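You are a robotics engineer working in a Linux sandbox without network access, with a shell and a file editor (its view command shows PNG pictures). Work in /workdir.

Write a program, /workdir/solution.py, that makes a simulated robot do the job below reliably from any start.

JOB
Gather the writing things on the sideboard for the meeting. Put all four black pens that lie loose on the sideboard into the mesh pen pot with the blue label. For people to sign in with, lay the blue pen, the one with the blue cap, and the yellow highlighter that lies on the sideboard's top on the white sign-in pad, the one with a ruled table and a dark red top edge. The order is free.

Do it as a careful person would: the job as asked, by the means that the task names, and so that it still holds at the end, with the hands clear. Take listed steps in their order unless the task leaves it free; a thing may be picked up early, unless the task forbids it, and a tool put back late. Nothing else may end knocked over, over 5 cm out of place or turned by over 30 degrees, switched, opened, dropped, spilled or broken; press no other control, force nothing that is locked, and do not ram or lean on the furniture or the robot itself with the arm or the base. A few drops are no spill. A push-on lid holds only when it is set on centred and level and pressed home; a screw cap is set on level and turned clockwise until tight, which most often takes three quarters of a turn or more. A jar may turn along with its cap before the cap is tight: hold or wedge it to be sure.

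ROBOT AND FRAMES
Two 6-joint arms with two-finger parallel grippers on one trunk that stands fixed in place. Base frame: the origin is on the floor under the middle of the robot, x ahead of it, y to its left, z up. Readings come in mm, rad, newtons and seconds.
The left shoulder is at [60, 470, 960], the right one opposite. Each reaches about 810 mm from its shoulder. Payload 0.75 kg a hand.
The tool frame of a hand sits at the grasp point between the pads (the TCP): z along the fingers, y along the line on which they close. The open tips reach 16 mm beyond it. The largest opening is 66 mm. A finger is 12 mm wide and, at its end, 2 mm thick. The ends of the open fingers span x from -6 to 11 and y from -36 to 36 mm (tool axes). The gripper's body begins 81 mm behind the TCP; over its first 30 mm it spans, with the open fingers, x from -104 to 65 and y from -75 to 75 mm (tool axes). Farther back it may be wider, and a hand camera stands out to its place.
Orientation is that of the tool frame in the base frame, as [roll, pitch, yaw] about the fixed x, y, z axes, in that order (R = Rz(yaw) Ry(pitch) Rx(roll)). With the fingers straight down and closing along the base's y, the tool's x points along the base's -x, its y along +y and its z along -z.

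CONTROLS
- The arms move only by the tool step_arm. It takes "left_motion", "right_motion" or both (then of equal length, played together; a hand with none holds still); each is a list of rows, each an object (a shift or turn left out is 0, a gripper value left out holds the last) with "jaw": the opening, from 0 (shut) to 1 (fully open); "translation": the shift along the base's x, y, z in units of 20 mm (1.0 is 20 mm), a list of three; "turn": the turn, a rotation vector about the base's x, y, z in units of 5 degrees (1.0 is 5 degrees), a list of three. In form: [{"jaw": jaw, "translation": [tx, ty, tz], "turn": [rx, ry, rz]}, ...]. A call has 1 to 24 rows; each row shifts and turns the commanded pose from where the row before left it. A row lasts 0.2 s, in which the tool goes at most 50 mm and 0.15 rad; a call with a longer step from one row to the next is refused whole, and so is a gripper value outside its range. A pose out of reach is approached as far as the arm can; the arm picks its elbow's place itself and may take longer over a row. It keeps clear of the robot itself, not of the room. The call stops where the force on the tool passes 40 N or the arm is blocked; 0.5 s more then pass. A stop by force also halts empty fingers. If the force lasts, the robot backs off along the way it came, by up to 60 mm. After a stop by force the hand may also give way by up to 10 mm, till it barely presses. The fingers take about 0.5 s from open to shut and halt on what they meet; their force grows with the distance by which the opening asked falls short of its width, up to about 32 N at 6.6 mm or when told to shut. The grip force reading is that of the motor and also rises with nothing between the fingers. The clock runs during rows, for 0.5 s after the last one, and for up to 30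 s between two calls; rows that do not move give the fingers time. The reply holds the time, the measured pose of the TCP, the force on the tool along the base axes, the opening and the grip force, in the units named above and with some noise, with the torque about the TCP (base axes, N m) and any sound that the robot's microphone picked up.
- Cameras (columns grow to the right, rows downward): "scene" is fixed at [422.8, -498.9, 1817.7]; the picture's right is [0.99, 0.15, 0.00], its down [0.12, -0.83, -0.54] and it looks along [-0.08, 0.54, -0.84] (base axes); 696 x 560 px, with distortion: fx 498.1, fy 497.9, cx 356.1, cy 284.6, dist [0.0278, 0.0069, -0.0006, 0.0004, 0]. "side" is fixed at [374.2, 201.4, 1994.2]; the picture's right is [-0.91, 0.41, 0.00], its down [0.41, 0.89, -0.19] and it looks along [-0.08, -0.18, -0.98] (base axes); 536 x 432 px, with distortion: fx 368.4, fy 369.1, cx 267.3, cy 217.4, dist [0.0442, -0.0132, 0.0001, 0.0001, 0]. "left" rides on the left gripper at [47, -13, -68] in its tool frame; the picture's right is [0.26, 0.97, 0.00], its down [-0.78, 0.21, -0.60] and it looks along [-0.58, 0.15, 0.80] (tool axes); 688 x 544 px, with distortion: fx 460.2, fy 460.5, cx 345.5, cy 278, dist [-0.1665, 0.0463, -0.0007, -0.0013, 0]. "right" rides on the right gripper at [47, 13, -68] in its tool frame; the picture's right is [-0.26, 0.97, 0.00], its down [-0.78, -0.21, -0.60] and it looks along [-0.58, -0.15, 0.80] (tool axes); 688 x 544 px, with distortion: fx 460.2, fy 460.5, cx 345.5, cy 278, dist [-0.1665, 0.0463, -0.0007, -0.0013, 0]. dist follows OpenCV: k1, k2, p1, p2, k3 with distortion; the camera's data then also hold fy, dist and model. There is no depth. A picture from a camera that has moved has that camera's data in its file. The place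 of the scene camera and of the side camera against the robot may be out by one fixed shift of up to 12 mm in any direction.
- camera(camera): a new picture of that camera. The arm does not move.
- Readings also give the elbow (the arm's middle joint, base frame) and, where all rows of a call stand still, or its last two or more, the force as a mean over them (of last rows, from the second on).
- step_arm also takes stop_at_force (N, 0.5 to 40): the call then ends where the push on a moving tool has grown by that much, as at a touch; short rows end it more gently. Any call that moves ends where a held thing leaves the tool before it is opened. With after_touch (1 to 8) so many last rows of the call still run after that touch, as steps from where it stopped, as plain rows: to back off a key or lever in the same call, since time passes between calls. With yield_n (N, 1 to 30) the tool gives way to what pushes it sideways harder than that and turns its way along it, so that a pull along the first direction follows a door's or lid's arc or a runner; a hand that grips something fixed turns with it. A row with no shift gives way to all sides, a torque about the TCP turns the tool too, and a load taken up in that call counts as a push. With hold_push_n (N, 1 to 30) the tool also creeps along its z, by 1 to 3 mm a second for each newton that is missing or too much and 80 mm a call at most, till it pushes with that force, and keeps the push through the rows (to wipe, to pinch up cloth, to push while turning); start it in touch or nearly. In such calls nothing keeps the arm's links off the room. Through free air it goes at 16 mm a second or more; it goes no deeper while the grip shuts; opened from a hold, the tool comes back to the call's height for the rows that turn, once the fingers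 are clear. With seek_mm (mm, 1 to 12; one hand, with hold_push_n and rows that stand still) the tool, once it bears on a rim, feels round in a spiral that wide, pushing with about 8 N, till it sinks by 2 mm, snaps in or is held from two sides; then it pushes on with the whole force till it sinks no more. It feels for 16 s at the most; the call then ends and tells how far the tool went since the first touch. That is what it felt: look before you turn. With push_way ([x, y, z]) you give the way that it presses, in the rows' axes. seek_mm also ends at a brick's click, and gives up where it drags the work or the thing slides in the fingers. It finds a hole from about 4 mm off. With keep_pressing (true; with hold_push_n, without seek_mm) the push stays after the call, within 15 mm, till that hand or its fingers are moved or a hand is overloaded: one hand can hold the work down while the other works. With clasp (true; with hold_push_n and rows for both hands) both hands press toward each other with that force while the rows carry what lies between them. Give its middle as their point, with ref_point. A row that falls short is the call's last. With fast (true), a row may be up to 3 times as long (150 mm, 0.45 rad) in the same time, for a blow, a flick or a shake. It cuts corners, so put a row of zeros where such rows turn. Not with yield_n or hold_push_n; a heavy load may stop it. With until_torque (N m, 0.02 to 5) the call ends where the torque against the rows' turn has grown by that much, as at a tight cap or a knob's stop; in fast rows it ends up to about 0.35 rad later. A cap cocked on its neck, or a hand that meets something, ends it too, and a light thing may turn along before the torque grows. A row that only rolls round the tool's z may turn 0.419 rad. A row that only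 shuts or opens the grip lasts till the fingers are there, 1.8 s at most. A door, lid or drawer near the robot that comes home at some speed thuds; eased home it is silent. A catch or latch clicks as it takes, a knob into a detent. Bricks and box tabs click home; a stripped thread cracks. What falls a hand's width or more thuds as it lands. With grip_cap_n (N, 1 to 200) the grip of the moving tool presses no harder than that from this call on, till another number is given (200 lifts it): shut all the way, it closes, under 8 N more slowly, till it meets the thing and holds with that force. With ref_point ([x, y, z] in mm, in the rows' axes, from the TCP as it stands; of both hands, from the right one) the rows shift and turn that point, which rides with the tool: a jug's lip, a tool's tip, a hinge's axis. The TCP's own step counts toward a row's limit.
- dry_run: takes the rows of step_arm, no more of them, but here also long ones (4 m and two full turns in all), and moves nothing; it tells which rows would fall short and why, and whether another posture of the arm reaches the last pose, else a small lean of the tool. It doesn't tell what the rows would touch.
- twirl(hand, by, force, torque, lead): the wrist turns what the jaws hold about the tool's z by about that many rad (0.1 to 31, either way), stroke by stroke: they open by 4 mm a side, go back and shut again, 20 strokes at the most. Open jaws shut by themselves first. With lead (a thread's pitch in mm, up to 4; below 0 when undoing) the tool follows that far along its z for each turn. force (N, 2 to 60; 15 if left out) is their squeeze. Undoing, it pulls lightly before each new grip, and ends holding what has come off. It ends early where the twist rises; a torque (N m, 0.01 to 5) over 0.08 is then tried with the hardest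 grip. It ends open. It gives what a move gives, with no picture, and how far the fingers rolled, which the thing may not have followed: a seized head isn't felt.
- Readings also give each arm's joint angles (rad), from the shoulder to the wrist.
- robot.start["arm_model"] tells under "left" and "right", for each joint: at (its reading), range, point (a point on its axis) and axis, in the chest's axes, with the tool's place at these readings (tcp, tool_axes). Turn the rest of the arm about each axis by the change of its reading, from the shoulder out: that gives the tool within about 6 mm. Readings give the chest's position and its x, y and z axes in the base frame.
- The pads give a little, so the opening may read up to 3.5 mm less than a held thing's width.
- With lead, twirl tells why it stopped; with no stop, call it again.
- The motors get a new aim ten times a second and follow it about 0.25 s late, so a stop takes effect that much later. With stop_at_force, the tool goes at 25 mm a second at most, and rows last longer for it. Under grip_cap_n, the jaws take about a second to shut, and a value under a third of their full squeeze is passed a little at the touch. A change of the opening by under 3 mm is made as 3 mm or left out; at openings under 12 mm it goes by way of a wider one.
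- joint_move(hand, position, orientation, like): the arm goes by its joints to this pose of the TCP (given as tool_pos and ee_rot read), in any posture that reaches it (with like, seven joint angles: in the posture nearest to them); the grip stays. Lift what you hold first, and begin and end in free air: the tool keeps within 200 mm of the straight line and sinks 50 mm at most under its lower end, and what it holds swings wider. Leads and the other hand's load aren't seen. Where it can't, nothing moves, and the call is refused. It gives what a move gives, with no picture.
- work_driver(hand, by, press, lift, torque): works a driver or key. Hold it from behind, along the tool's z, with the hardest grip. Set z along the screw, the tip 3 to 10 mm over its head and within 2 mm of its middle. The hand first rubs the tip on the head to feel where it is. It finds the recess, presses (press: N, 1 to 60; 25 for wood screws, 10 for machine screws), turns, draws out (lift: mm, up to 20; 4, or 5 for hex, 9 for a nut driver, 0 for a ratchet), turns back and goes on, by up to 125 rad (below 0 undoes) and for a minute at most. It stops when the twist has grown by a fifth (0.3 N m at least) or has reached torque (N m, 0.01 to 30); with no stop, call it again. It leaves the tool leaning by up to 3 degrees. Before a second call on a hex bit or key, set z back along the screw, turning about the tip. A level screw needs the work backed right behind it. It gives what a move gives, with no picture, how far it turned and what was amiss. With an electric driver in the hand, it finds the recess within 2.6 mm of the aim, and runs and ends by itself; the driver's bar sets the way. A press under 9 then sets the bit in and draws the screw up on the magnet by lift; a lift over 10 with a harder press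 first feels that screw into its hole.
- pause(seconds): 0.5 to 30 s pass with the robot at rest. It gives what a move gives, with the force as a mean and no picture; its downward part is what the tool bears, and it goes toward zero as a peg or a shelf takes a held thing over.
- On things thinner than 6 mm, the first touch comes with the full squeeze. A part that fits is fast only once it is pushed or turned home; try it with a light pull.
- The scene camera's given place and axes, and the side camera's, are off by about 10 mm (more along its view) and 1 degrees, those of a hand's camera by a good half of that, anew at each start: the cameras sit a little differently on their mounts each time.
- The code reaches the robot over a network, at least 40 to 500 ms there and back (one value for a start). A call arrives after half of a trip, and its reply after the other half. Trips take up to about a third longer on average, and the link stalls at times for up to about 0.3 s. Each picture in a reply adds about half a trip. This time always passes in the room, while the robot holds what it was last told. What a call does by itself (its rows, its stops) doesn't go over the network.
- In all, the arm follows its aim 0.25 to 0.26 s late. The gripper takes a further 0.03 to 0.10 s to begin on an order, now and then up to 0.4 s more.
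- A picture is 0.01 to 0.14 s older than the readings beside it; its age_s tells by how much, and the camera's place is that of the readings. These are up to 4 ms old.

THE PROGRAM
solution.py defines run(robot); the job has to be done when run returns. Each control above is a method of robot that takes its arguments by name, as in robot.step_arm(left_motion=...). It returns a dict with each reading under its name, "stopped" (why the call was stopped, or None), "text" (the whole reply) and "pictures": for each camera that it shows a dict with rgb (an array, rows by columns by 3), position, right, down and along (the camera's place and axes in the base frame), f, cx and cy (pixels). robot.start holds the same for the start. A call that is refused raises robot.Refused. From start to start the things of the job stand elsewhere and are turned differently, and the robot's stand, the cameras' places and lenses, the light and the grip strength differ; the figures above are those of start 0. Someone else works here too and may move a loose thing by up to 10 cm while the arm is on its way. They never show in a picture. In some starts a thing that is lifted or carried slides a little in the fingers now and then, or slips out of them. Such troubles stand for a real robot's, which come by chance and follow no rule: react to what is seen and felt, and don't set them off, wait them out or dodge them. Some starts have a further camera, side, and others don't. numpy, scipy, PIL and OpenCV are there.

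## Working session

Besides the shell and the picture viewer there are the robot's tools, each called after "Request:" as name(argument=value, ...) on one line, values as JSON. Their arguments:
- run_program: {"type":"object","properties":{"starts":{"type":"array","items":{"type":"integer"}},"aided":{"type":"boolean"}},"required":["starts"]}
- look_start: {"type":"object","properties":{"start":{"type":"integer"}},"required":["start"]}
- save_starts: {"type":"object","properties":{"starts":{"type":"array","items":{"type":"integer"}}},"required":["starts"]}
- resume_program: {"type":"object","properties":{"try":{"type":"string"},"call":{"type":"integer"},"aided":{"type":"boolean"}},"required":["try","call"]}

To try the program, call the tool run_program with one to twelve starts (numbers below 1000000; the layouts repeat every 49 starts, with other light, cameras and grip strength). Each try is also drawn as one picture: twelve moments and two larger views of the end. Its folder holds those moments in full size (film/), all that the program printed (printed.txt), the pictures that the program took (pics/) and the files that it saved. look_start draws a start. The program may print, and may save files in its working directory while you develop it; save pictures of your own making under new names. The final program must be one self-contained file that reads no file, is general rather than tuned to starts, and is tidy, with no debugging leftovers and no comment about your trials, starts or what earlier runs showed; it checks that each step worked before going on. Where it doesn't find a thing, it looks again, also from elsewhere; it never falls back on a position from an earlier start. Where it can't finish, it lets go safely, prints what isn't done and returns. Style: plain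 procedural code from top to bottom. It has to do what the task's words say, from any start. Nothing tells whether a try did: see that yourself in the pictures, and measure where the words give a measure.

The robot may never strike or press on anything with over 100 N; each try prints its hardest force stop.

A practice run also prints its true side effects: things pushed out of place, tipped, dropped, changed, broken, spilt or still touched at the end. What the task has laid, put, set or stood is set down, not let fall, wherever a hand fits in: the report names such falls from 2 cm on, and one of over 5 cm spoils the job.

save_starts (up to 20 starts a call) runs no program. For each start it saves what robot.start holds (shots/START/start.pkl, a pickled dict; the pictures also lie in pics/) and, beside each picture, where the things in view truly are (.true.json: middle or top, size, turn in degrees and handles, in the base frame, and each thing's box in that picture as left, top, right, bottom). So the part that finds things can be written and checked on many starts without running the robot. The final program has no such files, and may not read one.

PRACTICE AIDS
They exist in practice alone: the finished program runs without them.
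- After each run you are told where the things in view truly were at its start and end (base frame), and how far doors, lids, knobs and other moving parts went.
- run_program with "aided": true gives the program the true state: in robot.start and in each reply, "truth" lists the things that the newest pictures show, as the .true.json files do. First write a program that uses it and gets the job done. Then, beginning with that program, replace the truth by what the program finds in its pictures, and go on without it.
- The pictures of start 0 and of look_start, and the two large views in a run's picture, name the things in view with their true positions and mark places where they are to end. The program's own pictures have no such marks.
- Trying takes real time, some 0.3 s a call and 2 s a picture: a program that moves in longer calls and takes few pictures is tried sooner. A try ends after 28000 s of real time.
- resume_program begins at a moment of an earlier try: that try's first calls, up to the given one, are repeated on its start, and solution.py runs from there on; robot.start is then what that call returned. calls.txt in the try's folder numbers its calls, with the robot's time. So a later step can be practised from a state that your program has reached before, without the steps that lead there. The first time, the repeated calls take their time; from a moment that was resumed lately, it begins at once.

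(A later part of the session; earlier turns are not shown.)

```bash
cd /workdir; cat src/a_geom.py src/b_pad.py src/c_move.py
```

```text
"""Put the four black pens into the blue-labelled pot and lay the blue pen and the highlighter on the sign-in pad.

The arms' readings are some degrees off, so each arm first calibrates itself on the ruled pad.
Lengths are in mm and angles in rad; a pose is a 4 x 4 matrix in the base frame.
"""
import itertools

import cv2
import numpy as np
from scipy import ndimage
from scipy.optimize import least_squares
from scipy.spatial.transform import Rotation

DEG = np.pi / 180
HANDS = ("left", "right")
WORK_MIDDLE = (550, 0, 908)  # where the search for the pad begins
TALLEST = 215.0  # height over the top that clears all things on it
WALL = 175.0  # how far the top is free behind the pad's middle
# The spaces that the hands keep out of: the side of the pad, and where they begin beside and ahead of its middle.
CLUTTER = [(-1, 275.0, -55.0), (-1, 385.0, -180.0), (1, 650.0, -180.0)]
MOST_STEPS = 40

# The pad in its own frame: the origin is in the middle of its top, and x points to the red edge.
PAD_HALF = np.array([148.5, 105.0])
PAD_THICK = 8.0
PAD_RED_FROM = 138.5
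PAD_ROWS = np.linspace(-133.6, 107.0, 15)
PAD_COLUMNS = np.array([-92.3, -46.1, 8.5, 75.7, 92.5])

# A thing's frame lies on its axis at one end, with x toward the other. A pen's lies at the tail.
BLACK, BLUE, YELLOW = "black pen", "blue pen", "highlighter"
LENGTH = {BLACK: 147.0, BLUE: 147.0, YELLOW: 124.0}
RADIUS = {BLACK: 4.7, BLUE: 4.7, YELLOW: 8.0}
COUNT = {BLACK: 4, BLUE: 1, YELLOW: 1}
POT_RADIUS = 44.0
POT_HEIGHT = 98.0
POT_FLOOR = 4.0
FULL_POT = (54.0, 138.0)  # radius and height of a pot with pens standing in it

# The hand in its tool frame.
JAW_MAX = 66.0
TIP_Z = 16.0
TIP_CORNERS = np.array([[6.0, -33.0, 16.0], [6.0, 33.0, 16.0]])
# The corners of three cuts through the left finger of a shut hand.
FINGER_CUTS = np.array([[(-4.3, 0, 16), (6, 0, 16), (-4.3, 1.2, 16), (6, 1.2, 16)],
                        [(-23, 5, -37), (19.5, 5, -37), (-14, 32, -37), (14, 32, -37)],
                        [(-28, 7, -60), (25, 7, -60), (-14, 35, -60), (14, 35, -60)]])
# The rest of the hand as boxes: rail, bracket, body and camera.
HAND_BOXES = [((-19, -78, -104), (24, 78, -78)), ((-104, -24, -138), (-32, 24, -100)),
              ((-32, -30, -200), (24, 30, -104)), ((24, -26, -104), (65, 26, -70))]
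# Half of the band within which friction holds each unloaded joint still.
JOINT_PLAY = np.array([2.3, 8.8, 7.4, 2.2, 3.3, 2.9]) / 1000

# How far an arm may differ from its readings: joint angles, shoulder, links, and the camera's shift and turn.
ARM_SPREAD = np.array([0.04, 0.03, 0.03, 0.05, 0.05, 0.06] + [30.0, 30.0, 15.0] + [3.0] * 3 + [5.0, 5.0, 9.0] + [0.012] * 3)

state = {}


class Trouble(Exception):
    """A step that didn't work."""


# ---------------------------------------------------------------- poses and kinematics

def pose(position=(0, 0, 0), rotvec=(0, 0, 0)):
    result = np.eye(4)
    result[:3, :3] = cv2.Rodrigues(np.array(rotvec, float))[0]
    result[:3, 3] = position
    return result


def turn(axis, angle):
    return pose(rotvec=np.eye(3)["xyz".index(axis)] * angle)


def apply(frame, points):
    return np.asarray(points, float) @ frame[:3, :3].T + frame[:3, 3]


def step_between(start, end):
    """Shift and turn from one pose to another, in the base's axes."""
    return np.r_[end[:3, 3] - start[:3, 3], Rotation.from_matrix(end[:3, :3] @ start[:3, :3].T).as_rotvec()]


def stepped(frame, step):
    return pose(frame[:3, 3] + step[:3], step[3:]) @ pose(-frame[:3, 3]) @ frame


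def heading(frame):
    return np.arctan2(frame[1, 0], frame[0, 0])


def wrapped(angle):
    return (angle + np.pi) % (2 * np.pi) - np.pi


def hand_pose(tcp, yaw=0.0, pitch=0.0, roll=0.0):
    """Fingers down, then pitched to point ahead, rolled to point left, and yawed."""
    return pose(tcp) @ turn("z", yaw) @ turn("x", roll) @ turn("y", np.pi - pitch)


def read_pose(hand):
    reading = state["reading"]
    return pose(reading[hand + "_tool_pos"], Rotation.from_euler("xyz", reading[hand + "_ee_rot"]).as_rotvec())


def forward(shape, q):
    """The tool's pose at joint angles q. An arm's shape is its shoulder's place and its three links' lengths."""
    upper, fore, wrist = (pose((0, 0, length)) for length in shape[3:])
    return (pose(shape[:3], (0, 0, q[0])) @ turn("y", q[1]) @ upper @ turn("y", q[2]) @ fore
            @ turn("z", q[3]) @ turn("y", q[4]) @ turn("z", q[5]) @ wrist)


def inverse(shape, tool):
    """Joint angles with the elbow up. Out of reach, the arm comes out straight."""
    upper, fore, wrist = shape[3:]
    span = tool[:3, 3] - wrist * tool[:3, 2] - shape[:3]
    bend = np.arccos(np.clip((span @ span - upper ** 2 - fore ** 2) / (2 * upper * fore), -1, 1))
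    swing = np.arctan2(span[1], span[0])
    lean = np.arctan2(np.hypot(*span[:2]), span[2]) - np.arctan2(fore * np.sin(bend), upper + fore * np.cos(bend))
    rest = (turn("z", swing) @ turn("y", lean + bend)).T[:3, :3] @ tool[:3, :3]
    return np.array([swing, lean, bend, np.arctan2(rest[1, 2], rest[0, 2]),
                     np.arccos(np.clip(rest[2, 2], -1, 1)), np.arctan2(rest[2, 1], -rest[2, 0])])


def sag(q):
    """How far the arm's weight draws each joint away from its aim."""
    upper, fore, wrist = np.sin([q[1], q[1] + q[2], q[1] + q[2] + q[4] * np.cos(q[3])])
    return np.array([0, 19 * upper + 13 * fore + 4 * wrist, 6.6 * fore, 0, 4.2 * wrist, 0]) / 1000


def joint_play(q):
    return JOINT_PLAY + abs(sag(q)) * (0, 0.47, 0, 0, 0, 0)


def read_joints(hand):
    return inverse(state[hand]["shape"], read_pose(hand))


def guess_command(hand):
    """Tell the commanded pose from where the arm has come to rest."""
    q = read_joints(hand)
    state[hand].update(command=forward(state[hand]["shape"], q - sag(q)), moves=0)


def set_up_arm(hand, start):
    """Take the arm's shape, its joint limits and its camera's mount from the start data."""
    model = start["arm_model"][hand]
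    points = np.array(model["point"] + [model["tcp"]])[[1, 3, 5, 7]]
    shape = np.r_[points[0] + start["chest position"], np.linalg.norm(np.diff(points, axis=0), axis=1)]
    arm = state[hand] = {"shape": shape, "errors": np.zeros(18), "views": [], "tips": None}
    guess_command(hand)
    limits = np.delete(model["range"], 2, axis=0)
    limits[1:3] += (read_joints(hand) - np.delete(model["at"], 2))[1:3, None]
    limits[2, 0] = 0.3   # clear of the straight elbow
    limits[4, 0] = 0.25  # and of the straight wrist
    arm["limits"] = limits
    arm["mount"] = np.linalg.inv(read_pose(hand)) @ told_camera(start["pictures"][hand])["pose"]


def pose_at(hand, q, errors=None):
    """Where the tool really is at these joint readings."""
    errors = state[hand]["errors"] if errors is None else errors
    return forward(state[hand]["shape"] + errors[6:12], q + errors[:6])


def true_pose(hand):
    return pose_at(hand, read_joints(hand))


def joints_for(hand, tool):
    errors = state[hand]["errors"]
    return inverse(state[hand]["shape"] + errors[6:12], tool) - errors[:6]


def joint_margin(hand, tool):
    q, limits = joints_for(hand, tool), state[hand]["limits"]
    return min((q - limits[:, 0]).min(), (limits[:, 1] - q).min())


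# ---------------------------------------------------------------- cameras

def told_camera(picture):
    axes = np.array([picture["right"], picture["down"], picture["along"]], float).T
    return {"pose": pose(picture["position"], Rotation.from_matrix(axes).as_rotvec()),
            "focal": np.array([picture["f"], picture.get("fy", picture["f"])]),
            "centre": np.array([picture["cx"], picture["cy"]]),
            "dist": np.array(picture.get("dist", np.zeros(5)), float),
            "rgb": picture["rgb"], "free": np.ones(picture["rgb"].shape[:2], np.float32)}


def project(view, points, camera=None):
    """Pixels of base-frame points; what is behind the camera or far aside lands outside the picture."""
    camera = view["pose"] if camera is None else camera
    local = (np.asarray(points, float) - camera[:3, 3]) @ camera[:3, :3]
    depth = np.maximum(local[..., 2], 1e-3)
    x, y = local[..., 0] / depth, local[..., 1] / depth
    r2 = np.minimum(x * x + y * y, 2.0)
    k1, k2, p1, p2, k3 = view["dist"]
    radial = 1 + r2 * (k1 + r2 * (k2 + r2 * k3))
    bent = np.stack([x * radial + 2 * p1 * x * y + p2 * (r2 + 2 * x * x),
                     y * radial + 2 * p2 * x * y + p1 * (r2 + 2 * y * y)], -1)
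    return np.clip(bent * view["focal"] + view["centre"], -5000, 5000)


def sample(image, pixels):
    pixels = pixels.astype(np.float32)
    return cv2.remap(image, pixels[..., 0], pixels[..., 1], cv2.INTER_LINEAR)


def plane_pixels(view, frame, half, step):
    """Pixels of a square grid on the xy plane of a frame; columns run along x, rows along y."""
    xs, ys = (np.arange(-round(h / step), round(h / step) + 1) * step for h in half)
    grid = xs[None, :, None] * frame[:3, 0] + ys[:, None, None] * frame[:3, 1] + frame[:3, 3]
    return project(view, grid)


def log_colours(view):
    if "log" not in view:
        view["log"] = np.log(view["rgb"].astype(np.float32) + 8)
    return view["log"]


def mount_pose(hand, errors=None):
    errors = state[hand]["errors"] if errors is None else errors
    return state[hand]["mount"] @ pose(errors[12:15], errors[15:])


def finger_pieces(opening):
    """Points that span the convex pieces of both fingers."""
    for side, first in itertools.product((-1, 1), range(len(FINGER_CUTS) - 1)):
        corners = (FINGER_CUTS[first:first + 2].reshape(-1, 3) + (0, opening / 2, 0)) * (1, side, 1)
        yield np.linspace(corners[:, None], corners[None], 12).reshape(-1, 3)


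def finger_mask(view, mount):
    """The part of a hand camera's picture that its own fingers cover."""
    covered = np.zeros(view["rgb"].shape[:2], np.uint8)
    for points in finger_pieces(view["opening"]):
        pixels = project(view, points[apply(np.linalg.inv(mount), points)[:, 2] > 4], mount)
        cv2.fillConvexPoly(covered, cv2.convexHull(np.round(pixels).astype(np.int32)), 1)
    return covered


def place_view(view):
    """Give a hand camera's picture the pose and the finger mask that follow from the present calibration."""
    hand = view["hand"]
    view["pose"] = pose_at(hand, view["q"]) @ mount_pose(hand)
    brush = cv2.getStructuringElement(cv2.MORPH_ELLIPSE, (61, 61) if state[hand]["tips"] is None else (9, 9))
    view["free"] = 1 - cv2.dilate(finger_mask(view, mount_pose(hand)), brush).astype(np.float32)


def make_view(name, picture):
    view = told_camera(picture)
    if name in HANDS:
        tool = view["pose"] @ np.linalg.inv(state[name]["mount"])
        view.update(hand=name, q=inverse(state[name]["shape"], tool), opening=state["reading"][name + "_opening"])
        place_view(view)
    else:
        view["pose"] = state.get(name, view["pose"])
    return view


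def look(name):
    return make_view(name, state["robot"].camera(camera=name)["pictures"][name])


# ---------------------------------------------------------------- finding the pad

def plain_light(view):
    """The picture's brightness without thin dark lines."""
    return cv2.morphologyEx(log_colours(view)[..., 1], cv2.MORPH_CLOSE, np.ones((5, 5)))


def match_pad(view):
    """Search a room camera's picture for a white sheet of the pad's size with a red edge."""
    step, reach, guess = 3.0, 450, pose(WORK_MIDDLE)
    colours = log_colours(view)
    red = cv2.blur(colours[..., 0] - np.maximum(colours[..., 1], colours[..., 2]), (3, 3))
    layers = np.dstack([plain_light(view), np.clip(red - np.median(red) - 0.1, 0, 0.3), view["free"]])
    flat = sample(layers, plane_pixels(view, guess, [reach + 190] * 2, step))
    long_side, short_side = (2 * PAD_HALF / step).astype(int)
    front, back, side = (int(round(v / step)) for v in (PAD_HALF[0], PAD_RED_FROM, PAD_HALF[1]))
    middle = flat.shape[0] // 2
    border = middle - int(reach / step)
    best = (-np.inf, guess)
    for yaw in np.arange(-180, 180, 4.0):
        light, red, free = cv2.split(cv2.warpAffine(flat, cv2.getRotationMatrix2D((middle, middle), yaw, 1), flat.shape[:2]))
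        free = cv2.erode(free, np.ones((5, 5))) > 0.99
        light = cv2.GaussianBlur(light, (0, 0), 1.0)
        across = cv2.blur(np.clip(cv2.Sobel(light, -1, 1, 0) / 8, -0.12, 0.12) * free, (1, short_side))
        along = cv2.blur(np.clip(cv2.Sobel(light, -1, 0, 1) / 8, -0.12, 0.12) * free, (long_side, 1))
        strip = cv2.blur(red * free, (3, short_side))
        score = (np.roll(across, front, 1) - np.roll(across, -back, 1) + np.roll(strip, -back - 2, 1)
                 + np.roll(along, side, 0) - np.roll(along, -side, 0))
        _, top, _, cell = cv2.minMaxLoc(score[border:-border, border:-border])
        if top > best[0]:
            best = (top, guess @ turn("z", yaw * DEG) @ pose((*(np.array(cell) + border - middle) * step, 0)))
    return best[1]


def pad_marks(rules):
    """Points on the pad's outline and rules, their outward normals, and which of them are on rules."""
    marks = []
    for y in np.arange(-98, 99, 5.0):
        marks += [(-PAD_HALF[0], y, -1, 0, 0), (PAD_RED_FROM, y, 1, 0, 0)]
    for x in np.arange(-142, 134, 5.0):
        marks += [(x, -PAD_HALF[1], 0, -1, 0), (x, PAD_HALF[1], 0, 1, 0)]
    if rules:
        marks += [(x, y, 1, 0, 1) for x in PAD_ROWS for y in np.arange(-86, 87, 9.0) if abs(y - PAD_COLUMNS).min() > 3]
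        marks += [(x + dx, y, 0, 1, 1) for y in PAD_COLUMNS for x in PAD_ROWS[:-2] for dx in (4.5, 8.6, 12.7)]
    marks = np.array(marks)
    zero = np.zeros(len(marks))
    return np.c_[marks[:, :2], zero], np.c_[marks[:, 2:4], zero], marks[:, 4:] > 0


def catch_pad(view, pad):
    """Try many camera poses round the expected one, and keep the one that fits the pad's outline best."""
    random = np.random.default_rng(0)
    spread = np.array([15.0] * 3 + [3 * DEG] * 3)
    layers = np.dstack([cv2.GaussianBlur(plain_light(view), (0, 0), 1.5), view["free"]])
    points, normals, _ = (values[::3] for values in pad_marks(False))
    best = np.zeros((1, 6))
    for count, width, scatter in ((12000, 9, 1.0), (4000, 6, 0.4), (3000, 4, 0.2), (3000, 2.5, 0.1), (2000, 1.5, 0.05)):
        trials = best[random.integers(len(best), size=count)] + scatter * spread * random.normal(size=(count, 6))
        axes = Rotation.from_rotvec(trials[:, 3:]).as_matrix()
        inside, outside = (
            sample(layers, project(view, (apply(np.linalg.inv(view["pose"]) @ pad, points + side * width * normals)
                                          - trials[:, None, :3]) @ axes, np.eye(4))) for side in (-1, 1))
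        seen = np.minimum(inside[..., 1], outside[..., 1]) > 0.99
        score = np.where(seen, np.clip((inside - outside)[..., 0] / 0.2, 0, 1), 0.4).sum(1)
        best = trials[np.argsort(0.3 * ((trials / spread) ** 2).sum(1) - score)[:40]]
    return view["pose"] @ pose(best[0, :3], best[0, 3:])


def find_edges(view, camera, pad, reach, rules, drop=0.0):
    """Search across the pad's expected lines. Returns what is found, and how many of the marks are in sight.

    Where a side of the pad faces the camera, its outline is taken to lie lower by drop, or left out for the rules.
    """
    points, normals, on_rule = pad_marks(rules)
    facing = ~on_rule & (((apply(np.linalg.inv(pad), camera[:3, 3]) - points) * normals).sum(1, keepdims=True) > 0)
    pixels = project(view, apply(pad, points), camera)
    along = project(view, apply(pad, points + np.cross((0, 0, 1), normals)), camera) - pixels
    along /= np.linalg.norm(along, axis=1, keepdims=True) + 1e-9
    across = along[:, ::-1] * (1, -1)
    scale = ((project(view, apply(pad, points + normals), camera) - pixels) * across).sum(1, keepdims=True)
    across *= np.sign(scale)
    offsets = np.arange(-40, 40.1, 0.5)
    lines = pixels[:, None] + offsets[:, None] * across[:, None]
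    light = log_colours(view)[..., 1] if rules else plain_light(view)
    profile = np.mean([sample(light, lines + t * along[:, None]) for t in range(-3, 4)], axis=0)
    response = np.where(on_rule, 25 * ndimage.gaussian_filter1d(profile, 2, order=2),
                        -5 * ndimage.gaussian_filter1d(profile, 2, order=1))
    free = ndimage.minimum_filter1d(sample(view["free"], lines), 17) > 0.99
    free &= np.where(on_rule, abs(scale) > 0.62, ~(facing & rules))  # rules don't show from afar or at a slant
    response *= free & (abs(offsets) <= np.clip(reach * abs(scale), 1.5, 36))
    rows, peak = np.arange(len(points)), np.clip(response.argmax(1), 1, len(offsets) - 2)
    before, top, after = (response[rows, peak + k] for k in (-1, 0, 1))
    found = (top > 0.07) & (before > 0) & (after > 0)
    offset = offsets[peak] + 0.25 * (before - after) / np.minimum(before - 2 * top + after, -1e-9)
    edges = apply(pad, points - facing * (0, 0, drop))[found], (pixels + offset[:, None] * across)[found], across[found]
    return edges, free[:, len(offsets) // 2].sum()


def fit_lines(view, camera, pad, drop):
    """Fit a camera's pose to the pad's lines. Returns it with its covariance and the share of lines that agree."""
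    spread = np.array([20.0] * 3 + [3 * DEG] * 3)

    def misfit(x):
        points, pixels, across = edges
        return np.r_[((project(view, points, camera @ pose(x[:3], x[3:])) - pixels) * across).sum(1), x / spread]

    for reach, rules in ((7, False), (5, True), (3, True), (2, True)):
        edges, in_sight = find_edges(view, camera, pad, reach, rules, drop)
        if len(edges[0]) < 25:
            return camera, np.diag(spread ** 2), 0.0
        fit = least_squares(misfit, np.zeros(6), x_scale=spread, loss="soft_l1", f_scale=reach / 6, max_nfev=15)
        camera = camera @ pose(fit.x[:3], fit.x[3:])
    return camera, np.linalg.inv(fit.jac.T @ fit.jac), (abs(fit.fun[:-6]) < 0.8).sum() / max(in_sight, 100)


def trace_pad(view, camera, pad):
    """The better of two fits: the pad's sides may show as dark as the wood or as bright as the paper."""
    return max((fit_lines(view, camera, pad, drop) for drop in (0.0, PAD_THICK)), key=lambda fit: fit[2])


def find_finger_tips(views):
    """Pixels of the open fingers' tip corners. The brightest of several pictures shows only the fingers dark."""
    light = np.max([cv2.GaussianBlur(log_colours(view)[..., 1], (0, 0), 0.8) for view in views], axis=0)
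    mount = state[views[0]["hand"]]["mount"]
    shape = finger_mask(views[0], mount).astype(np.float32)
    outline = cv2.GaussianBlur(shape, (0, 0), 6) - cv2.GaussianBlur(shape, (0, 0), 1.5)
    tips, zoom, half, reach = [], 4, 10, 80
    for corner, side in zip(TIP_CORNERS, (-1, 1)):
        x, y = project(views[0], corner, mount).astype(int)
        around = light[y - 20 - reach:y + 55 + reach, x - 40 - reach:x + 40 + reach]
        match = cv2.matchTemplate(around, outline[y - 20:y + 55, x - 40:x + 40], cv2.TM_CCOEFF)
        x, y = np.array(cv2.minMaxLoc(match)[3]) - reach + (x, y)
        patch = cv2.resize(np.exp(light[y - half:y + half, x - half:x + half]), None, fx=zoom, fy=zoom)
        dark = np.uint8(patch <= np.percentile(patch, (5, 50)).mean())
        rows, columns = np.nonzero(cv2.morphologyEx(dark, cv2.MORPH_OPEN, np.ones((5, 5))))
        if not len(rows):
            return None
        tip = np.argmin(rows + side * columns)
        tips.append((np.array([columns[tip], rows[tip]]) + 0.5) / zoom - 0.5 + (x - half, y - half))
    return np.array(tips)


# ---------------------------------------------------------------- moving

def play(hand, rows):
    for first in range(0, len(rows), 24):
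        try:
            state["reading"] = state["robot"].step_arm(**{hand + "_motion": rows[first:first + 24]})
        except state["robot"].Refused as refusal:
            raise Trouble(f"a move was refused ({refusal})") from refusal
        if state["reading"]["stopped"]:
            guess_command(hand)
            raise Trouble(f"the {hand} arm was {state['reading']['stopped']}")


def rows_along(path, pace):
    """Rows that follow a finely spaced path of poses by at most pace mm each."""
    steps = np.array([step_between(a, b) for a, b in zip(path, path[1:])])
    lengths = np.maximum(np.linalg.norm(steps[:, :3], axis=1) / pace, np.linalg.norm(steps[:, 3:], axis=1) / 0.11)
    done = np.r_[0, np.cumsum(lengths + 1e-6)]
    stops = [path[i] for i in np.searchsorted(done, np.linspace(0, done[-1], int(done[-1]) + 2) - 1e-9)]
    steps = [step_between(a, b) for a, b in zip(stops, stops[1:])]
    return [{"translation": (step[:3] / 20).tolist(), "turn": (step[3:] / (5 * DEG)).tolist()} for step in steps]


def path_to(hand, aim, straight, count):
    """Poses from the commanded one to that at these joint angles, in a straight line or by turning the joints evenly."""
    start, shape = state[hand]["command"], state[hand]["shape"]
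    if straight:
        return [stepped(start, step) for step in np.linspace(np.zeros(6), step_between(start, forward(shape, aim)), count)]
    return [forward(shape, q) for q in np.linspace(inverse(shape, start), aim, count)]


def aim_for(hand, goal, straight):
    """The joint angles to command so that sag and friction leave the arm at the goal; and where it should come to rest."""
    leads, rests = np.linspace(-1, 1, 81)[:, None] * joint_play(goal), read_joints(hand)
    for share, tool in zip(np.linspace(0, 1, 13)[1:], path_to(hand, goal - sag(goal), straight, 13)[1:]):
        q = inverse(state[hand]["shape"], tool)
        rests = np.clip(rests, *(q + sag(q) + share * leads + side * joint_play(q) for side in (-1, 1)))
    best = (abs(rests - goal) + 0.02 * abs(leads)).argmin(0), range(6)
    return goal - sag(goal) + leads[best], rests[best]


def move(hand, tool, pace=30.0, straight=True, jaw=None):
    """Bring the tool to a true pose. A part of each miss goes into what is known of the commanded pose."""
    arm = state[hand]
    aim, expected = aim_for(hand, np.clip(joints_for(hand, tool), *arm["limits"].T), straight)
    path = path_to(hand, aim, straight, 301)
    rows = rows_along(path, pace)
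    if jaw is not None:
        rows[0]["jaw"] = jaw / JAW_MAX
    play(hand, rows + [{}])
    arm["moves"] += 1
    miss = step_between(forward(arm["shape"], expected), read_pose(hand))
    arm["command"] = stepped(path[-1], miss / min(arm["moves"] + 0.5, 4))
    if np.linalg.norm(true_pose(hand)[:3, 3] - tool[:3, 3]) > 45:
        raise Trouble(f"the {hand} arm didn't get there")


def hand_points(opening):
    """Points all over the hand, in its tool frame."""
    boxes = [np.stack(np.meshgrid(*[np.linspace(a, b, 2 + int((b - a) / 18)) for a, b in zip(*box)]), -1).reshape(-1, 3)
             for box in HAND_BOXES]
    fingers = (np.linspace(FINGER_CUTS[0], FINGER_CUTS[1], 6).reshape(-1, 3), FINGER_CUTS[2])
    fingers = np.concatenate(fingers) + (0, opening / 2, 0)
    return np.concatenate(boxes + [fingers, fingers * (1, -1, 1)])


def viewing_pose(hand, target, distance, yaw, pitch, roll=0.0):
    """The tool's pose in which its camera sees the target between the fingertips, from that distance."""
    camera = state[hand]["mount"][:3, 3]
    ray = np.array([0, 0, TIP_Z]) - camera
    return hand_pose(target, yaw, pitch, roll) @ pose(-camera - ray * distance / np.linalg.norm(ray))


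def bearing(hand, point):
    offset = np.asarray(point)[:2] - state[hand]["shape"][:2]
    return np.arctan2(offset[1], offset[0])
```

```bash
cd /workdir; cat src/d_calib.py src/e_find.py
```

```text
# ---------------------------------------------------------------- calibration

def pose_gap(first, second):
    """Shift and turn from the first pose to the second, in the first one's axes."""
    gap = np.linalg.inv(first) @ second
    return np.r_[gap[:3, 3], cv2.Rodrigues(gap[:3, :3])[0].ravel()]


def view_misfit(view, errors):
    hand = view["hand"]
    return view["weight"] @ pose_gap(view["traced"], pose_at(hand, view["q"], errors) @ mount_pose(hand, errors))


def fit_arm(hand):
    """Fit the arm's errors to its views of the pad and of its own fingertips. Returns the worst view's misfit."""
    arm = state[hand]

    def misfit(errors):
        parts = [view_misfit(view, errors) for view in arm["views"]] + [errors / ARM_SPREAD]
        if arm["tips"] is not None:
            parts.append((project(arm["views"][0], TIP_CORNERS, mount_pose(hand, errors)) - arm["tips"]).ravel())
        return np.concatenate(parts)

    arm["errors"] = least_squares(misfit, arm["errors"], x_scale=ARM_SPREAD, loss="soft_l1", f_scale=3, max_nfev=20).x
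    return max(np.linalg.norm(view_misfit(view, arm["errors"])) for view in arm["views"])


def note_pad(view, camera):
    """Trace the pad in a hand camera's picture. Tells whether its lines agree."""
    view["traced"], covariance, share = trace_pad(view, camera, state["pad"])
    covariance = covariance + np.diag([0.8 ** 2] * 3 + [(0.2 * DEG) ** 2] * 3)
    view["weight"] = np.linalg.inv(np.linalg.cholesky(covariance))
    return share >= 0.87


def high_enough(points):
    """Tells whether these points pass above whatever may stand on the top."""
    x, y, z = apply(np.linalg.inv(state["top"]), points).T
    return (z > np.where((y < -PAD_HALF[1] - 110) & (x > -PAD_HALF[0] - 30), TALLEST, 100)).all()


def calibration_poses(hand, count):
    """Joint angles at which a hand looks at the pad, as different from each other as may be."""
    ahead, points = bearing(hand, state["pad"][:3, 3]), hand_points(JAW_MAX)
    middle = state["pad"][:3, 3] - 25 * np.array([np.cos(ahead), np.sin(ahead), 0])
    options = [viewing_pose(hand, middle, distance, ahead + yaw * DEG, pitch * DEG, roll * DEG)
               for distance, pitch, yaw, roll in itertools.product(
                   (330, 260, 400), (0, 10, -15, 20, -30, 30), (0, -25, 25, -50, 50), (0, -18, 18))]
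    options = [tool for tool in options if joint_margin(hand, tool) > 0.08 and high_enough(apply(tool, points))]
    if len(options) < count:
        raise Trouble(f"the {hand} arm can't look at the pad")
    options = np.array([joints_for(hand, tool) for tool in options])
    joints = options * (2, 2, 2, 1, 1.5, 0.7)
    chosen = [0]
    while len(chosen) < count:
        chosen.append(np.linalg.norm(joints[:, None] - joints[chosen], axis=2).min(1).argmax())
    order = [chosen.pop(0)]
    while chosen:
        order.append(chosen.pop(np.linalg.norm(joints[chosen] - joints[order[-1]], axis=1).argmin()))
    return options[order]


def calibrate(hand, count):
    """Look at the pad from several poses and fit the arm to what it sees."""
    arm, pictures = state[hand], []
    arm.update(views=[], tips=None, errors=np.zeros(18))
    for q in calibration_poses(hand, count):
        move(hand, pose_at(hand, q), straight=False, jaw=JAW_MAX)
        pictures.append(look(hand))
        if note_pad(pictures[-1], catch_pad(pictures[-1], state["pad"])):
            arm["views"].append(pictures[-1])
            fit_arm(hand)
    if len(arm["views"]) < 5:
        raise Trouble(f"the {hand} camera didn't see enough of the pad")
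    arm["tips"] = find_finger_tips(pictures)
    if arm["tips"] is None or fit_arm(hand) > 5:
        raise Trouble(f"the {hand} camera's pictures don't agree")
    for view in arm["views"]:
        place_view(view)


# ---------------------------------------------------------------- finding things

def colour_layers(view):
    """Brightness, its square and blueness, each only where the picture is free, and that mask."""
    if "layers" not in view:
        red, green, blue = cv2.split(np.log(cv2.medianBlur(view["rgb"], 5).astype(np.float32) + 8))
        light = (red + green + blue) / 3
        view["layers"] = np.dstack([light, light ** 2, blue - red, np.ones_like(red)]) * view["free"][..., None]
    return view["layers"]


def strip_reader(flat, step):
    """Gives a function that reads, for every cell, the brightness, roughness and blueness of a strip near it."""
    means = {}

    def strip(first, last, aside=0.0, width=3.0):
        size = (2 * int((last - first) / step / 2) + 1, 2 * int(width / step / 2) + 1)
        if size not in means:
            light, square, blue, free = cv2.split(cv2.blur(flat, size, borderType=cv2.BORDER_CONSTANT))
            free = np.where(free > 0.7, free, np.nan)
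            means[size] = np.array([light / free, np.sqrt(abs(square / free - (light / free) ** 2)), blue / free])
        return np.roll(means[size], (-round(aside / step), -round((first + last) / 2 / step)), (1, 2))
    return strip


def beside(strip, first, last, aside, width=3.0):
    return np.array([strip(first, last, side * aside, width) for side in (-1, 1)])


def pen_score(strip):
    """How well a gel pen fits with its tail at a cell: a cream stub, then a grey refill and a darker grip."""
    def tint(part, flanks):
        """On wood a pen shows as bluer than its flanks, and on paper as darker."""
        return np.maximum(part[2] - np.fmax(*flanks[:, 2]), (np.fmin(*flanks[:, 0]) - part[0]) / 8)

    stub, refill, barrel, grip = strip(9, 26), strip(35, 52), strip(55, 74), strip(94, 103, 0, 6)
    by_refill = beside(strip, 35, 52, 7.5)
    ground = (np.fmin(*by_refill[:, 0]) + np.fmax(*by_refill[:, 0])) / 2
    stands_out = np.fmax(stub[0] - np.fmax(*beside(strip, 9, 26, 4.5, 1)[:, 0]), ground - refill[0])
    # Each cue, with the value that it should reach and the shortfall that costs the whole score.
    cues = [(stub[0] - refill[0], 0.25, 0.3), (refill[0] - stub[0], -0.8, 0.5), (stands_out, 0.15, 0.3),
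            (refill[0] - grip[0], 0.6, 2.5), (refill[2] - stub[2], 0.055, 0.2), (barrel[2] - stub[2], 0.05, 0.3),
            (grip[2] - stub[2], 0.065, 0.4), (stub[2] - grip[2], -0.3, 0.3), (stub[2], -0.8, 0.3),
            (tint(refill, by_refill), 0.05, 0.35), (tint(grip, beside(strip, 94, 103, 9)), 0.05, 0.4),
            (-stub[1] - refill[1] - grip[1] / 2, 0.0, 1.5)]
    return 1 - sum(np.maximum(wanted - cue, 0) / shortfall for cue, wanted, shortfall in cues)


def pen_candidates(view, frame, reach):
    """The poses within reach of a frame at which a pen fits better than next to them, best first."""
    step, rim, found = 1.5, 9, []
    flat = sample(colour_layers(view), plane_pixels(view, frame, [reach + 130] * 2, step))
    middle, cells = flat.shape[0] // 2, int(reach / step)
    corner = middle - cells - rim
    for yaw in range(0, 360, 3):
        warp = cv2.getRotationMatrix2D((middle, middle), yaw, 1) - [[0, 0, corner]] * 2
        turned = cv2.warpAffine(flat, warp, (len(flat) - corner, 2 * (cells + rim) + 1))
        scores = np.nan_to_num(pen_score(strip_reader(turned, step)))[rim:-rim, rim:rim + 2 * cells + 1]
        for row, column in np.argwhere((scores > 0.1) & (scores == cv2.dilate(scores, np.ones((5, 5))))):
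            found.append((scores[row, column], yaw, (column - cells) * step, (row - cells) * step))
    return [frame @ turn("z", yaw * DEG) @ pose((x, y, 0)) for _, yaw, x, y in sorted(found, reverse=True)[:80]]


def centre_pen(view, place):
    """Move a pen's pose onto the line about which the picture is mirrored. Also tells how well, for each 10 mm."""
    flat = sample(colour_layers(view), plane_pixels(view, place @ pose((56, 0, 0)), (50, 14), 0.5))
    cuts = flat[:, 1:].reshape(len(flat), 10, -1, 4).mean(2)
    slopes = ndimage.gaussian_filter1d(cuts[..., [0, 2]] / np.maximum(cuts[..., 3:], 0.01) * (1, 2), 1.2, axis=0, order=1)
    slopes /= np.hypot(np.linalg.norm(slopes, axis=2, keepdims=True), 0.07)
    slopes *= ndimage.minimum_filter1d(cuts[..., 3:], 5, axis=0) > 0.5
    rows, aside = np.arange(-12, 13)[:, None] + len(flat) // 2, np.arange(3, 15)
    mirrored = np.maximum(-(slopes[rows + aside] * slopes[rows - aside]).sum(3), -0.1).sum(1) / 4
    ends = np.array(list(itertools.product(np.arange(-2, 2.1, 0.25), np.arange(-3, 3.1, 0.25))))
    lines = np.linspace(*ends.T, 10, axis=1) * 2 + 12
    fits = ndimage.map_coordinates(mirrored, [lines, np.broadcast_to(np.arange(10), lines.shape)], order=1)
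    best = fits.sum(1).argmax()
    first, last = ends[best]
    return place @ pose((11, first, 0), (0, 0, (last - first) / 90)) @ pose((-11, 0, 0)), fits[best]


def fit_pen(view, place):
    """Fit a pen's pose to its middle line and to the end of its stub, and score it there."""
    place, mirrored = centre_pen(view, settle(view, BLACK, place))
    flat = sample(colour_layers(view), plane_pixels(view, place @ pose((55, 0, 0)), (65, 12), 0.5))
    light, _, _, free = flat[21:28].mean(0).T
    stub_end = 48 + ndimage.gaussian_filter1d(light / np.maximum(free, 0.01), 4, order=1)[68:93].argmin()
    score = np.nan_to_num(pen_score(strip_reader(flat, 0.5))[24, stub_end - 40])
    if on_pad(apply(place, [(35, 0, 0), (100, 0, 0)])):  # a clear barrel has only a faint outline on paper
        score += (mirrored[2:].mean() - 0.6) / 2
    else:
        score += (mirrored.mean() - 0.8) / 4 - max(0, 0.5 - np.sort(mirrored)[:5].mean()) / 2 - max(0, 0.3 - mirrored[:2].mean())
    # A slanting look meets the stub's skin before its axis.
    x, y, z = apply(np.linalg.inv(place), view["pose"][:3, 3]) - (30, 0, 0)
    return score, place @ pose((stub_end / 2 - 30 + 2.5 * x / np.hypot(y, z), 0, 0))


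def axis_points(kind, place):
    return apply(place, np.linspace((0, 0, 0), (LENGTH[kind], 0, 0), 31))


def middle_of(thing):
    return apply(thing["place"], (LENGTH[thing["kind"]] / 2, 0, 0))


def on_pad(points, margin=0.0):
    return (abs(apply(np.linalg.inv(state["pad"]), points)[..., :2]) < PAD_HALF - margin).all()


def on_top(point):
    """Tells whether a point is over the sideboard, which is little deeper than the pad is long."""
    return -8 < apply(np.linalg.inv(state["top"]), point)[0] + PAD_HALF[0] < 2 * PAD_HALF[0] + 40


def settle(view, kind, place):
    """Slide the ends of a find along their rays to the height at which they rest on the top or on the pad."""
    points, camera = axis_points(kind, place), view["pose"][:3, 3]
    heights = [state["table"] + RADIUS[kind] + PAD_THICK * (on_pad(points[15]) or on_pad(points[end])) for end in (0, -1)]
    first, last = (camera + (end - camera) * (height - camera[2]) / (end[2] - camera[2])
                   for end, height in zip(points[[0, -1]], heights))
    x, y, z = last - first
    return pose(first) @ turn("z", np.arctan2(y, x)) @ turn("y", -np.arctan2(z, np.hypot(x, y)))


def pen_kind(view, place):
    """Tell the blue pen by its cap or by its refill, as either may be hidden."""
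    _, _, blueness, free = sample(colour_layers(view), project(view, axis_points(BLACK, place))[None])[0].T
    stub, refill, cap = (blueness[part].sum() / free[part].sum() if free[part].mean() > 0.1 else np.nan
                         for part in (slice(2, 6), slice(7, 11), slice(25, 30)))
    return BLUE if cap - stub > 0.4 or refill - stub > 0.165 else BLACK


def gap_between(thing, other):
    """The least distance between two things' axes, as seen from above."""
    first, second = (axis_points(each["kind"], each["place"])[:, :2] for each in (thing, other))
    return np.linalg.norm(first[:, None] - second, axis=2).min()


def pens_in(view, middle, reach):
    """The pens round a place. Of finds that lie across one another, the best is kept."""
    frame, pens = pose((*middle[:2], state["table"] + RADIUS[BLACK] + PAD_THICK * on_pad(middle))), []
    for score, place in sorted((fit_pen(view, place) for place in pen_candidates(view, frame, reach)), key=lambda fit: -fit[0]):
        pen = {"kind": BLACK, "place": place, "score": score}
        if score > 0.15 and all(gap_between(pen, other) > 5.5 for other in pens):
            pens.append(dict(pen, kind=pen_kind(view, place)))
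    return pens


def held_pen_score(strip):
    """How well a pen in the air fits with its tail at a cell: a barrel that stands out, then a dark grip."""
    barrel, grip = strip(45, 76), strip(85, 107, 0, 6)
    flanks = beside(strip, 45, 76, 8) - barrel
    stands_out = np.hypot(flanks[:, 0], 3 * flanks[:, 2]).min(0)
    darker = np.minimum(beside(strip, 85, 107, 9)[:, 0].min(0), strip(62, 76)[0]) - grip[0]
    return np.minimum(stands_out, 0.3) + np.minimum(darker, 0.4) + darker / 100 - barrel[1] - grip[1]


def seen_grip(view, tool, grip):
    """The grip on a pen that may have slid or swung in the fingers, if a picture from the side shows it well."""
    step, best = 1.5, (0.34, grip)
    for swing in range(-30, 101, 2):
        swung = pose((0, 0, 10), (0, swing * DEG, 0)) @ pose((0, 0, -10))
        place = tool @ swung @ np.linalg.inv(grip) @ turn("x", 90 * DEG)
        flat = sample(colour_layers(view), plane_pixels(view, place @ pose((48, 0, 0)), (72, 21), step))
        _, top, _, cell = cv2.minMaxLoc(np.nan_to_num(held_pen_score(strip_reader(flat, step)))[9:20, 6:27])
        if top > best[0]:
            place = place @ pose((*(np.array(cell) - (10, 5)) * step, 0), (-90 * DEG, 0, 0))
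            best = (top, np.linalg.inv(place) @ tool)
    return best[1]


def highlighters_in(view, middle, reach):
    """Yellow sticks that have a highlighter's size at the height of the top."""
    frame, half = pose((*middle[:2], state["table"] + RADIUS[YELLOW])), int(reach + LENGTH[YELLOW] / 2)
    pixels = plane_pixels(view, frame, (half, half), 1.0)
    red, green, blue = cv2.split(cv2.GaussianBlur(sample(log_colours(view), pixels), (0, 0), 1.0))
    yellow = (green - blue > 0.6) & (abs(red - green - 0.05) < 0.3) & (sample(view["free"], pixels) > 0.99)
    labels, _ = ndimage.label(cv2.morphologyEx(np.uint8(yellow), cv2.MORPH_CLOSE, np.ones((5, 5))))
    found = []
    for label in np.nonzero(np.bincount(labels.ravel())[1:] > 1000)[0] + 1:
        cells = np.argwhere(labels == label)[:, ::-1] - half
        variances, axes = np.linalg.eigh(np.cov(cells.T))
        width, length = np.sqrt(12 * variances)
        yaw = np.arctan(axes[1, 1] / (axes[0, 1] or 1e-9))
        place = frame @ pose((*cells.mean(0), 0), (0, 0, yaw)) @ pose((-LENGTH[YELLOW] / 2, 0, 0))
        x, y, z = abs(apply(np.linalg.inv(place), view["pose"][:3, 3]) - (LENGTH[YELLOW] / 2, 0, 0))
        if -14 < length - LENGTH[YELLOW] < 22 + 20 * x / z and width < 26 + 16 * y / z:
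            found.append({"kind": YELLOW, "place": settle(view, YELLOW, place), "score": 1.0})
    return found


def pot_scores(view, middle, reach):
    """For cells 2 mm apart round a place: how well a black foot ring and rim fit, and how much of them is in sight."""
    offsets, border = np.arange(-reach, reach + 1, 2), 27
    foot, rim = (sample(colour_layers(view), plane_pixels(view, pose((*middle[:2], state["table"] + height)),
                                                          [reach + 2 * border] * 2, 2)) for height in (3, POT_HEIGHT - 2))
    foot, rim = (np.where(flat[..., 3] > 0.99, flat[..., 0], np.nan) for flat in (foot, rim))
    to_camera = view["pose"][:2, 3] - np.dstack(np.meshgrid(middle[0] + offsets, middle[1] + offsets))
    score, seen = np.zeros((2, len(offsets), len(offsets)))

    def ring(flat, outside):
        column, row = np.round(outward * (POT_RADIUS + outside) / 2).astype(int) + border
        return flat[row:row + len(offsets), column:column + len(offsets)]

    for angle in np.arange(0, 360, 10) * DEG:
        outward = np.array([np.cos(angle), np.sin(angle)])
        foot_edge = np.minimum(ring(foot, 3), ring(foot, 8)) - np.minimum(ring(foot, -1.5), ring(foot, -3.5))
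        rim_edge = np.fmax(ring(rim, 6), ring(rim, -8)) - ring(rim, -1)
        cue = np.where(to_camera @ outward > -0.1 * (view["pose"][2, 3] - state["table"]), foot_edge / 0.5, rim_edge / 0.25)
        score += np.nan_to_num(np.clip(cue, -1, 1))
        seen += np.isfinite(cue)
    return score / 36, seen / 36


def pots_in(views, middle, reach, least):
    """Where pots stand round a place by all these pictures together, the best fit first."""
    score, seen = np.sum([pot_scores(view, middle, reach) for view in views], axis=0)
    fit = cv2.GaussianBlur(score / np.maximum(seen, 0.65), (0, 0), 0.7)
    peaks = np.argwhere((fit > least) & (fit == ndimage.maximum_filter(fit, 41)))
    places = [middle[:2] + 2 * peak[::-1] - reach for peak in sorted(peaks, key=lambda peak: -fit[tuple(peak)])]
    return [at for at in places if on_top((*at, state["table"]))]


def label_blue(views, at):
    """The largest share of a pot's wall that shows blue in one of these pictures."""
    angles, heights = np.meshgrid(np.arange(0, 360, 6) * DEG, np.arange(10, 36, 4))
    wall = np.dstack([at[0] + 41.5 * np.cos(angles), at[1] + 41.5 * np.sin(angles), state["table"] + heights])
    return max((sample(colour_layers(view), project(view, wall))[..., 2] > 0.7).mean() for view in views)


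def pot_size(pot):
    return FULL_POT if pot["full"] else (POT_RADIUS, POT_HEIGHT)


def without_pots(view):
    """The same picture, with the pots and what stands in them no longer counted as free."""
    free, angles = view["free"].copy(), np.arange(0, 360, 15) * DEG
    circle = np.c_[np.cos(angles), np.sin(angles), 0 * angles]
    for pot in state["pots"]:
        radius, height = pot_size(pot)
        outline = np.r_[circle * (POT_RADIUS - 3), circle * radius + (0, 0, height)] + (*pot["at"], state["table"])
        if (apply(np.linalg.inv(view["pose"]), outline)[:, 2] > 20).all():
            cv2.fillConvexPoly(free, cv2.convexHull(project(view, outline).astype(np.int32)), 0)
    return {**{key: value for key, value in view.items() if key != "layers"}, "free": free}
```

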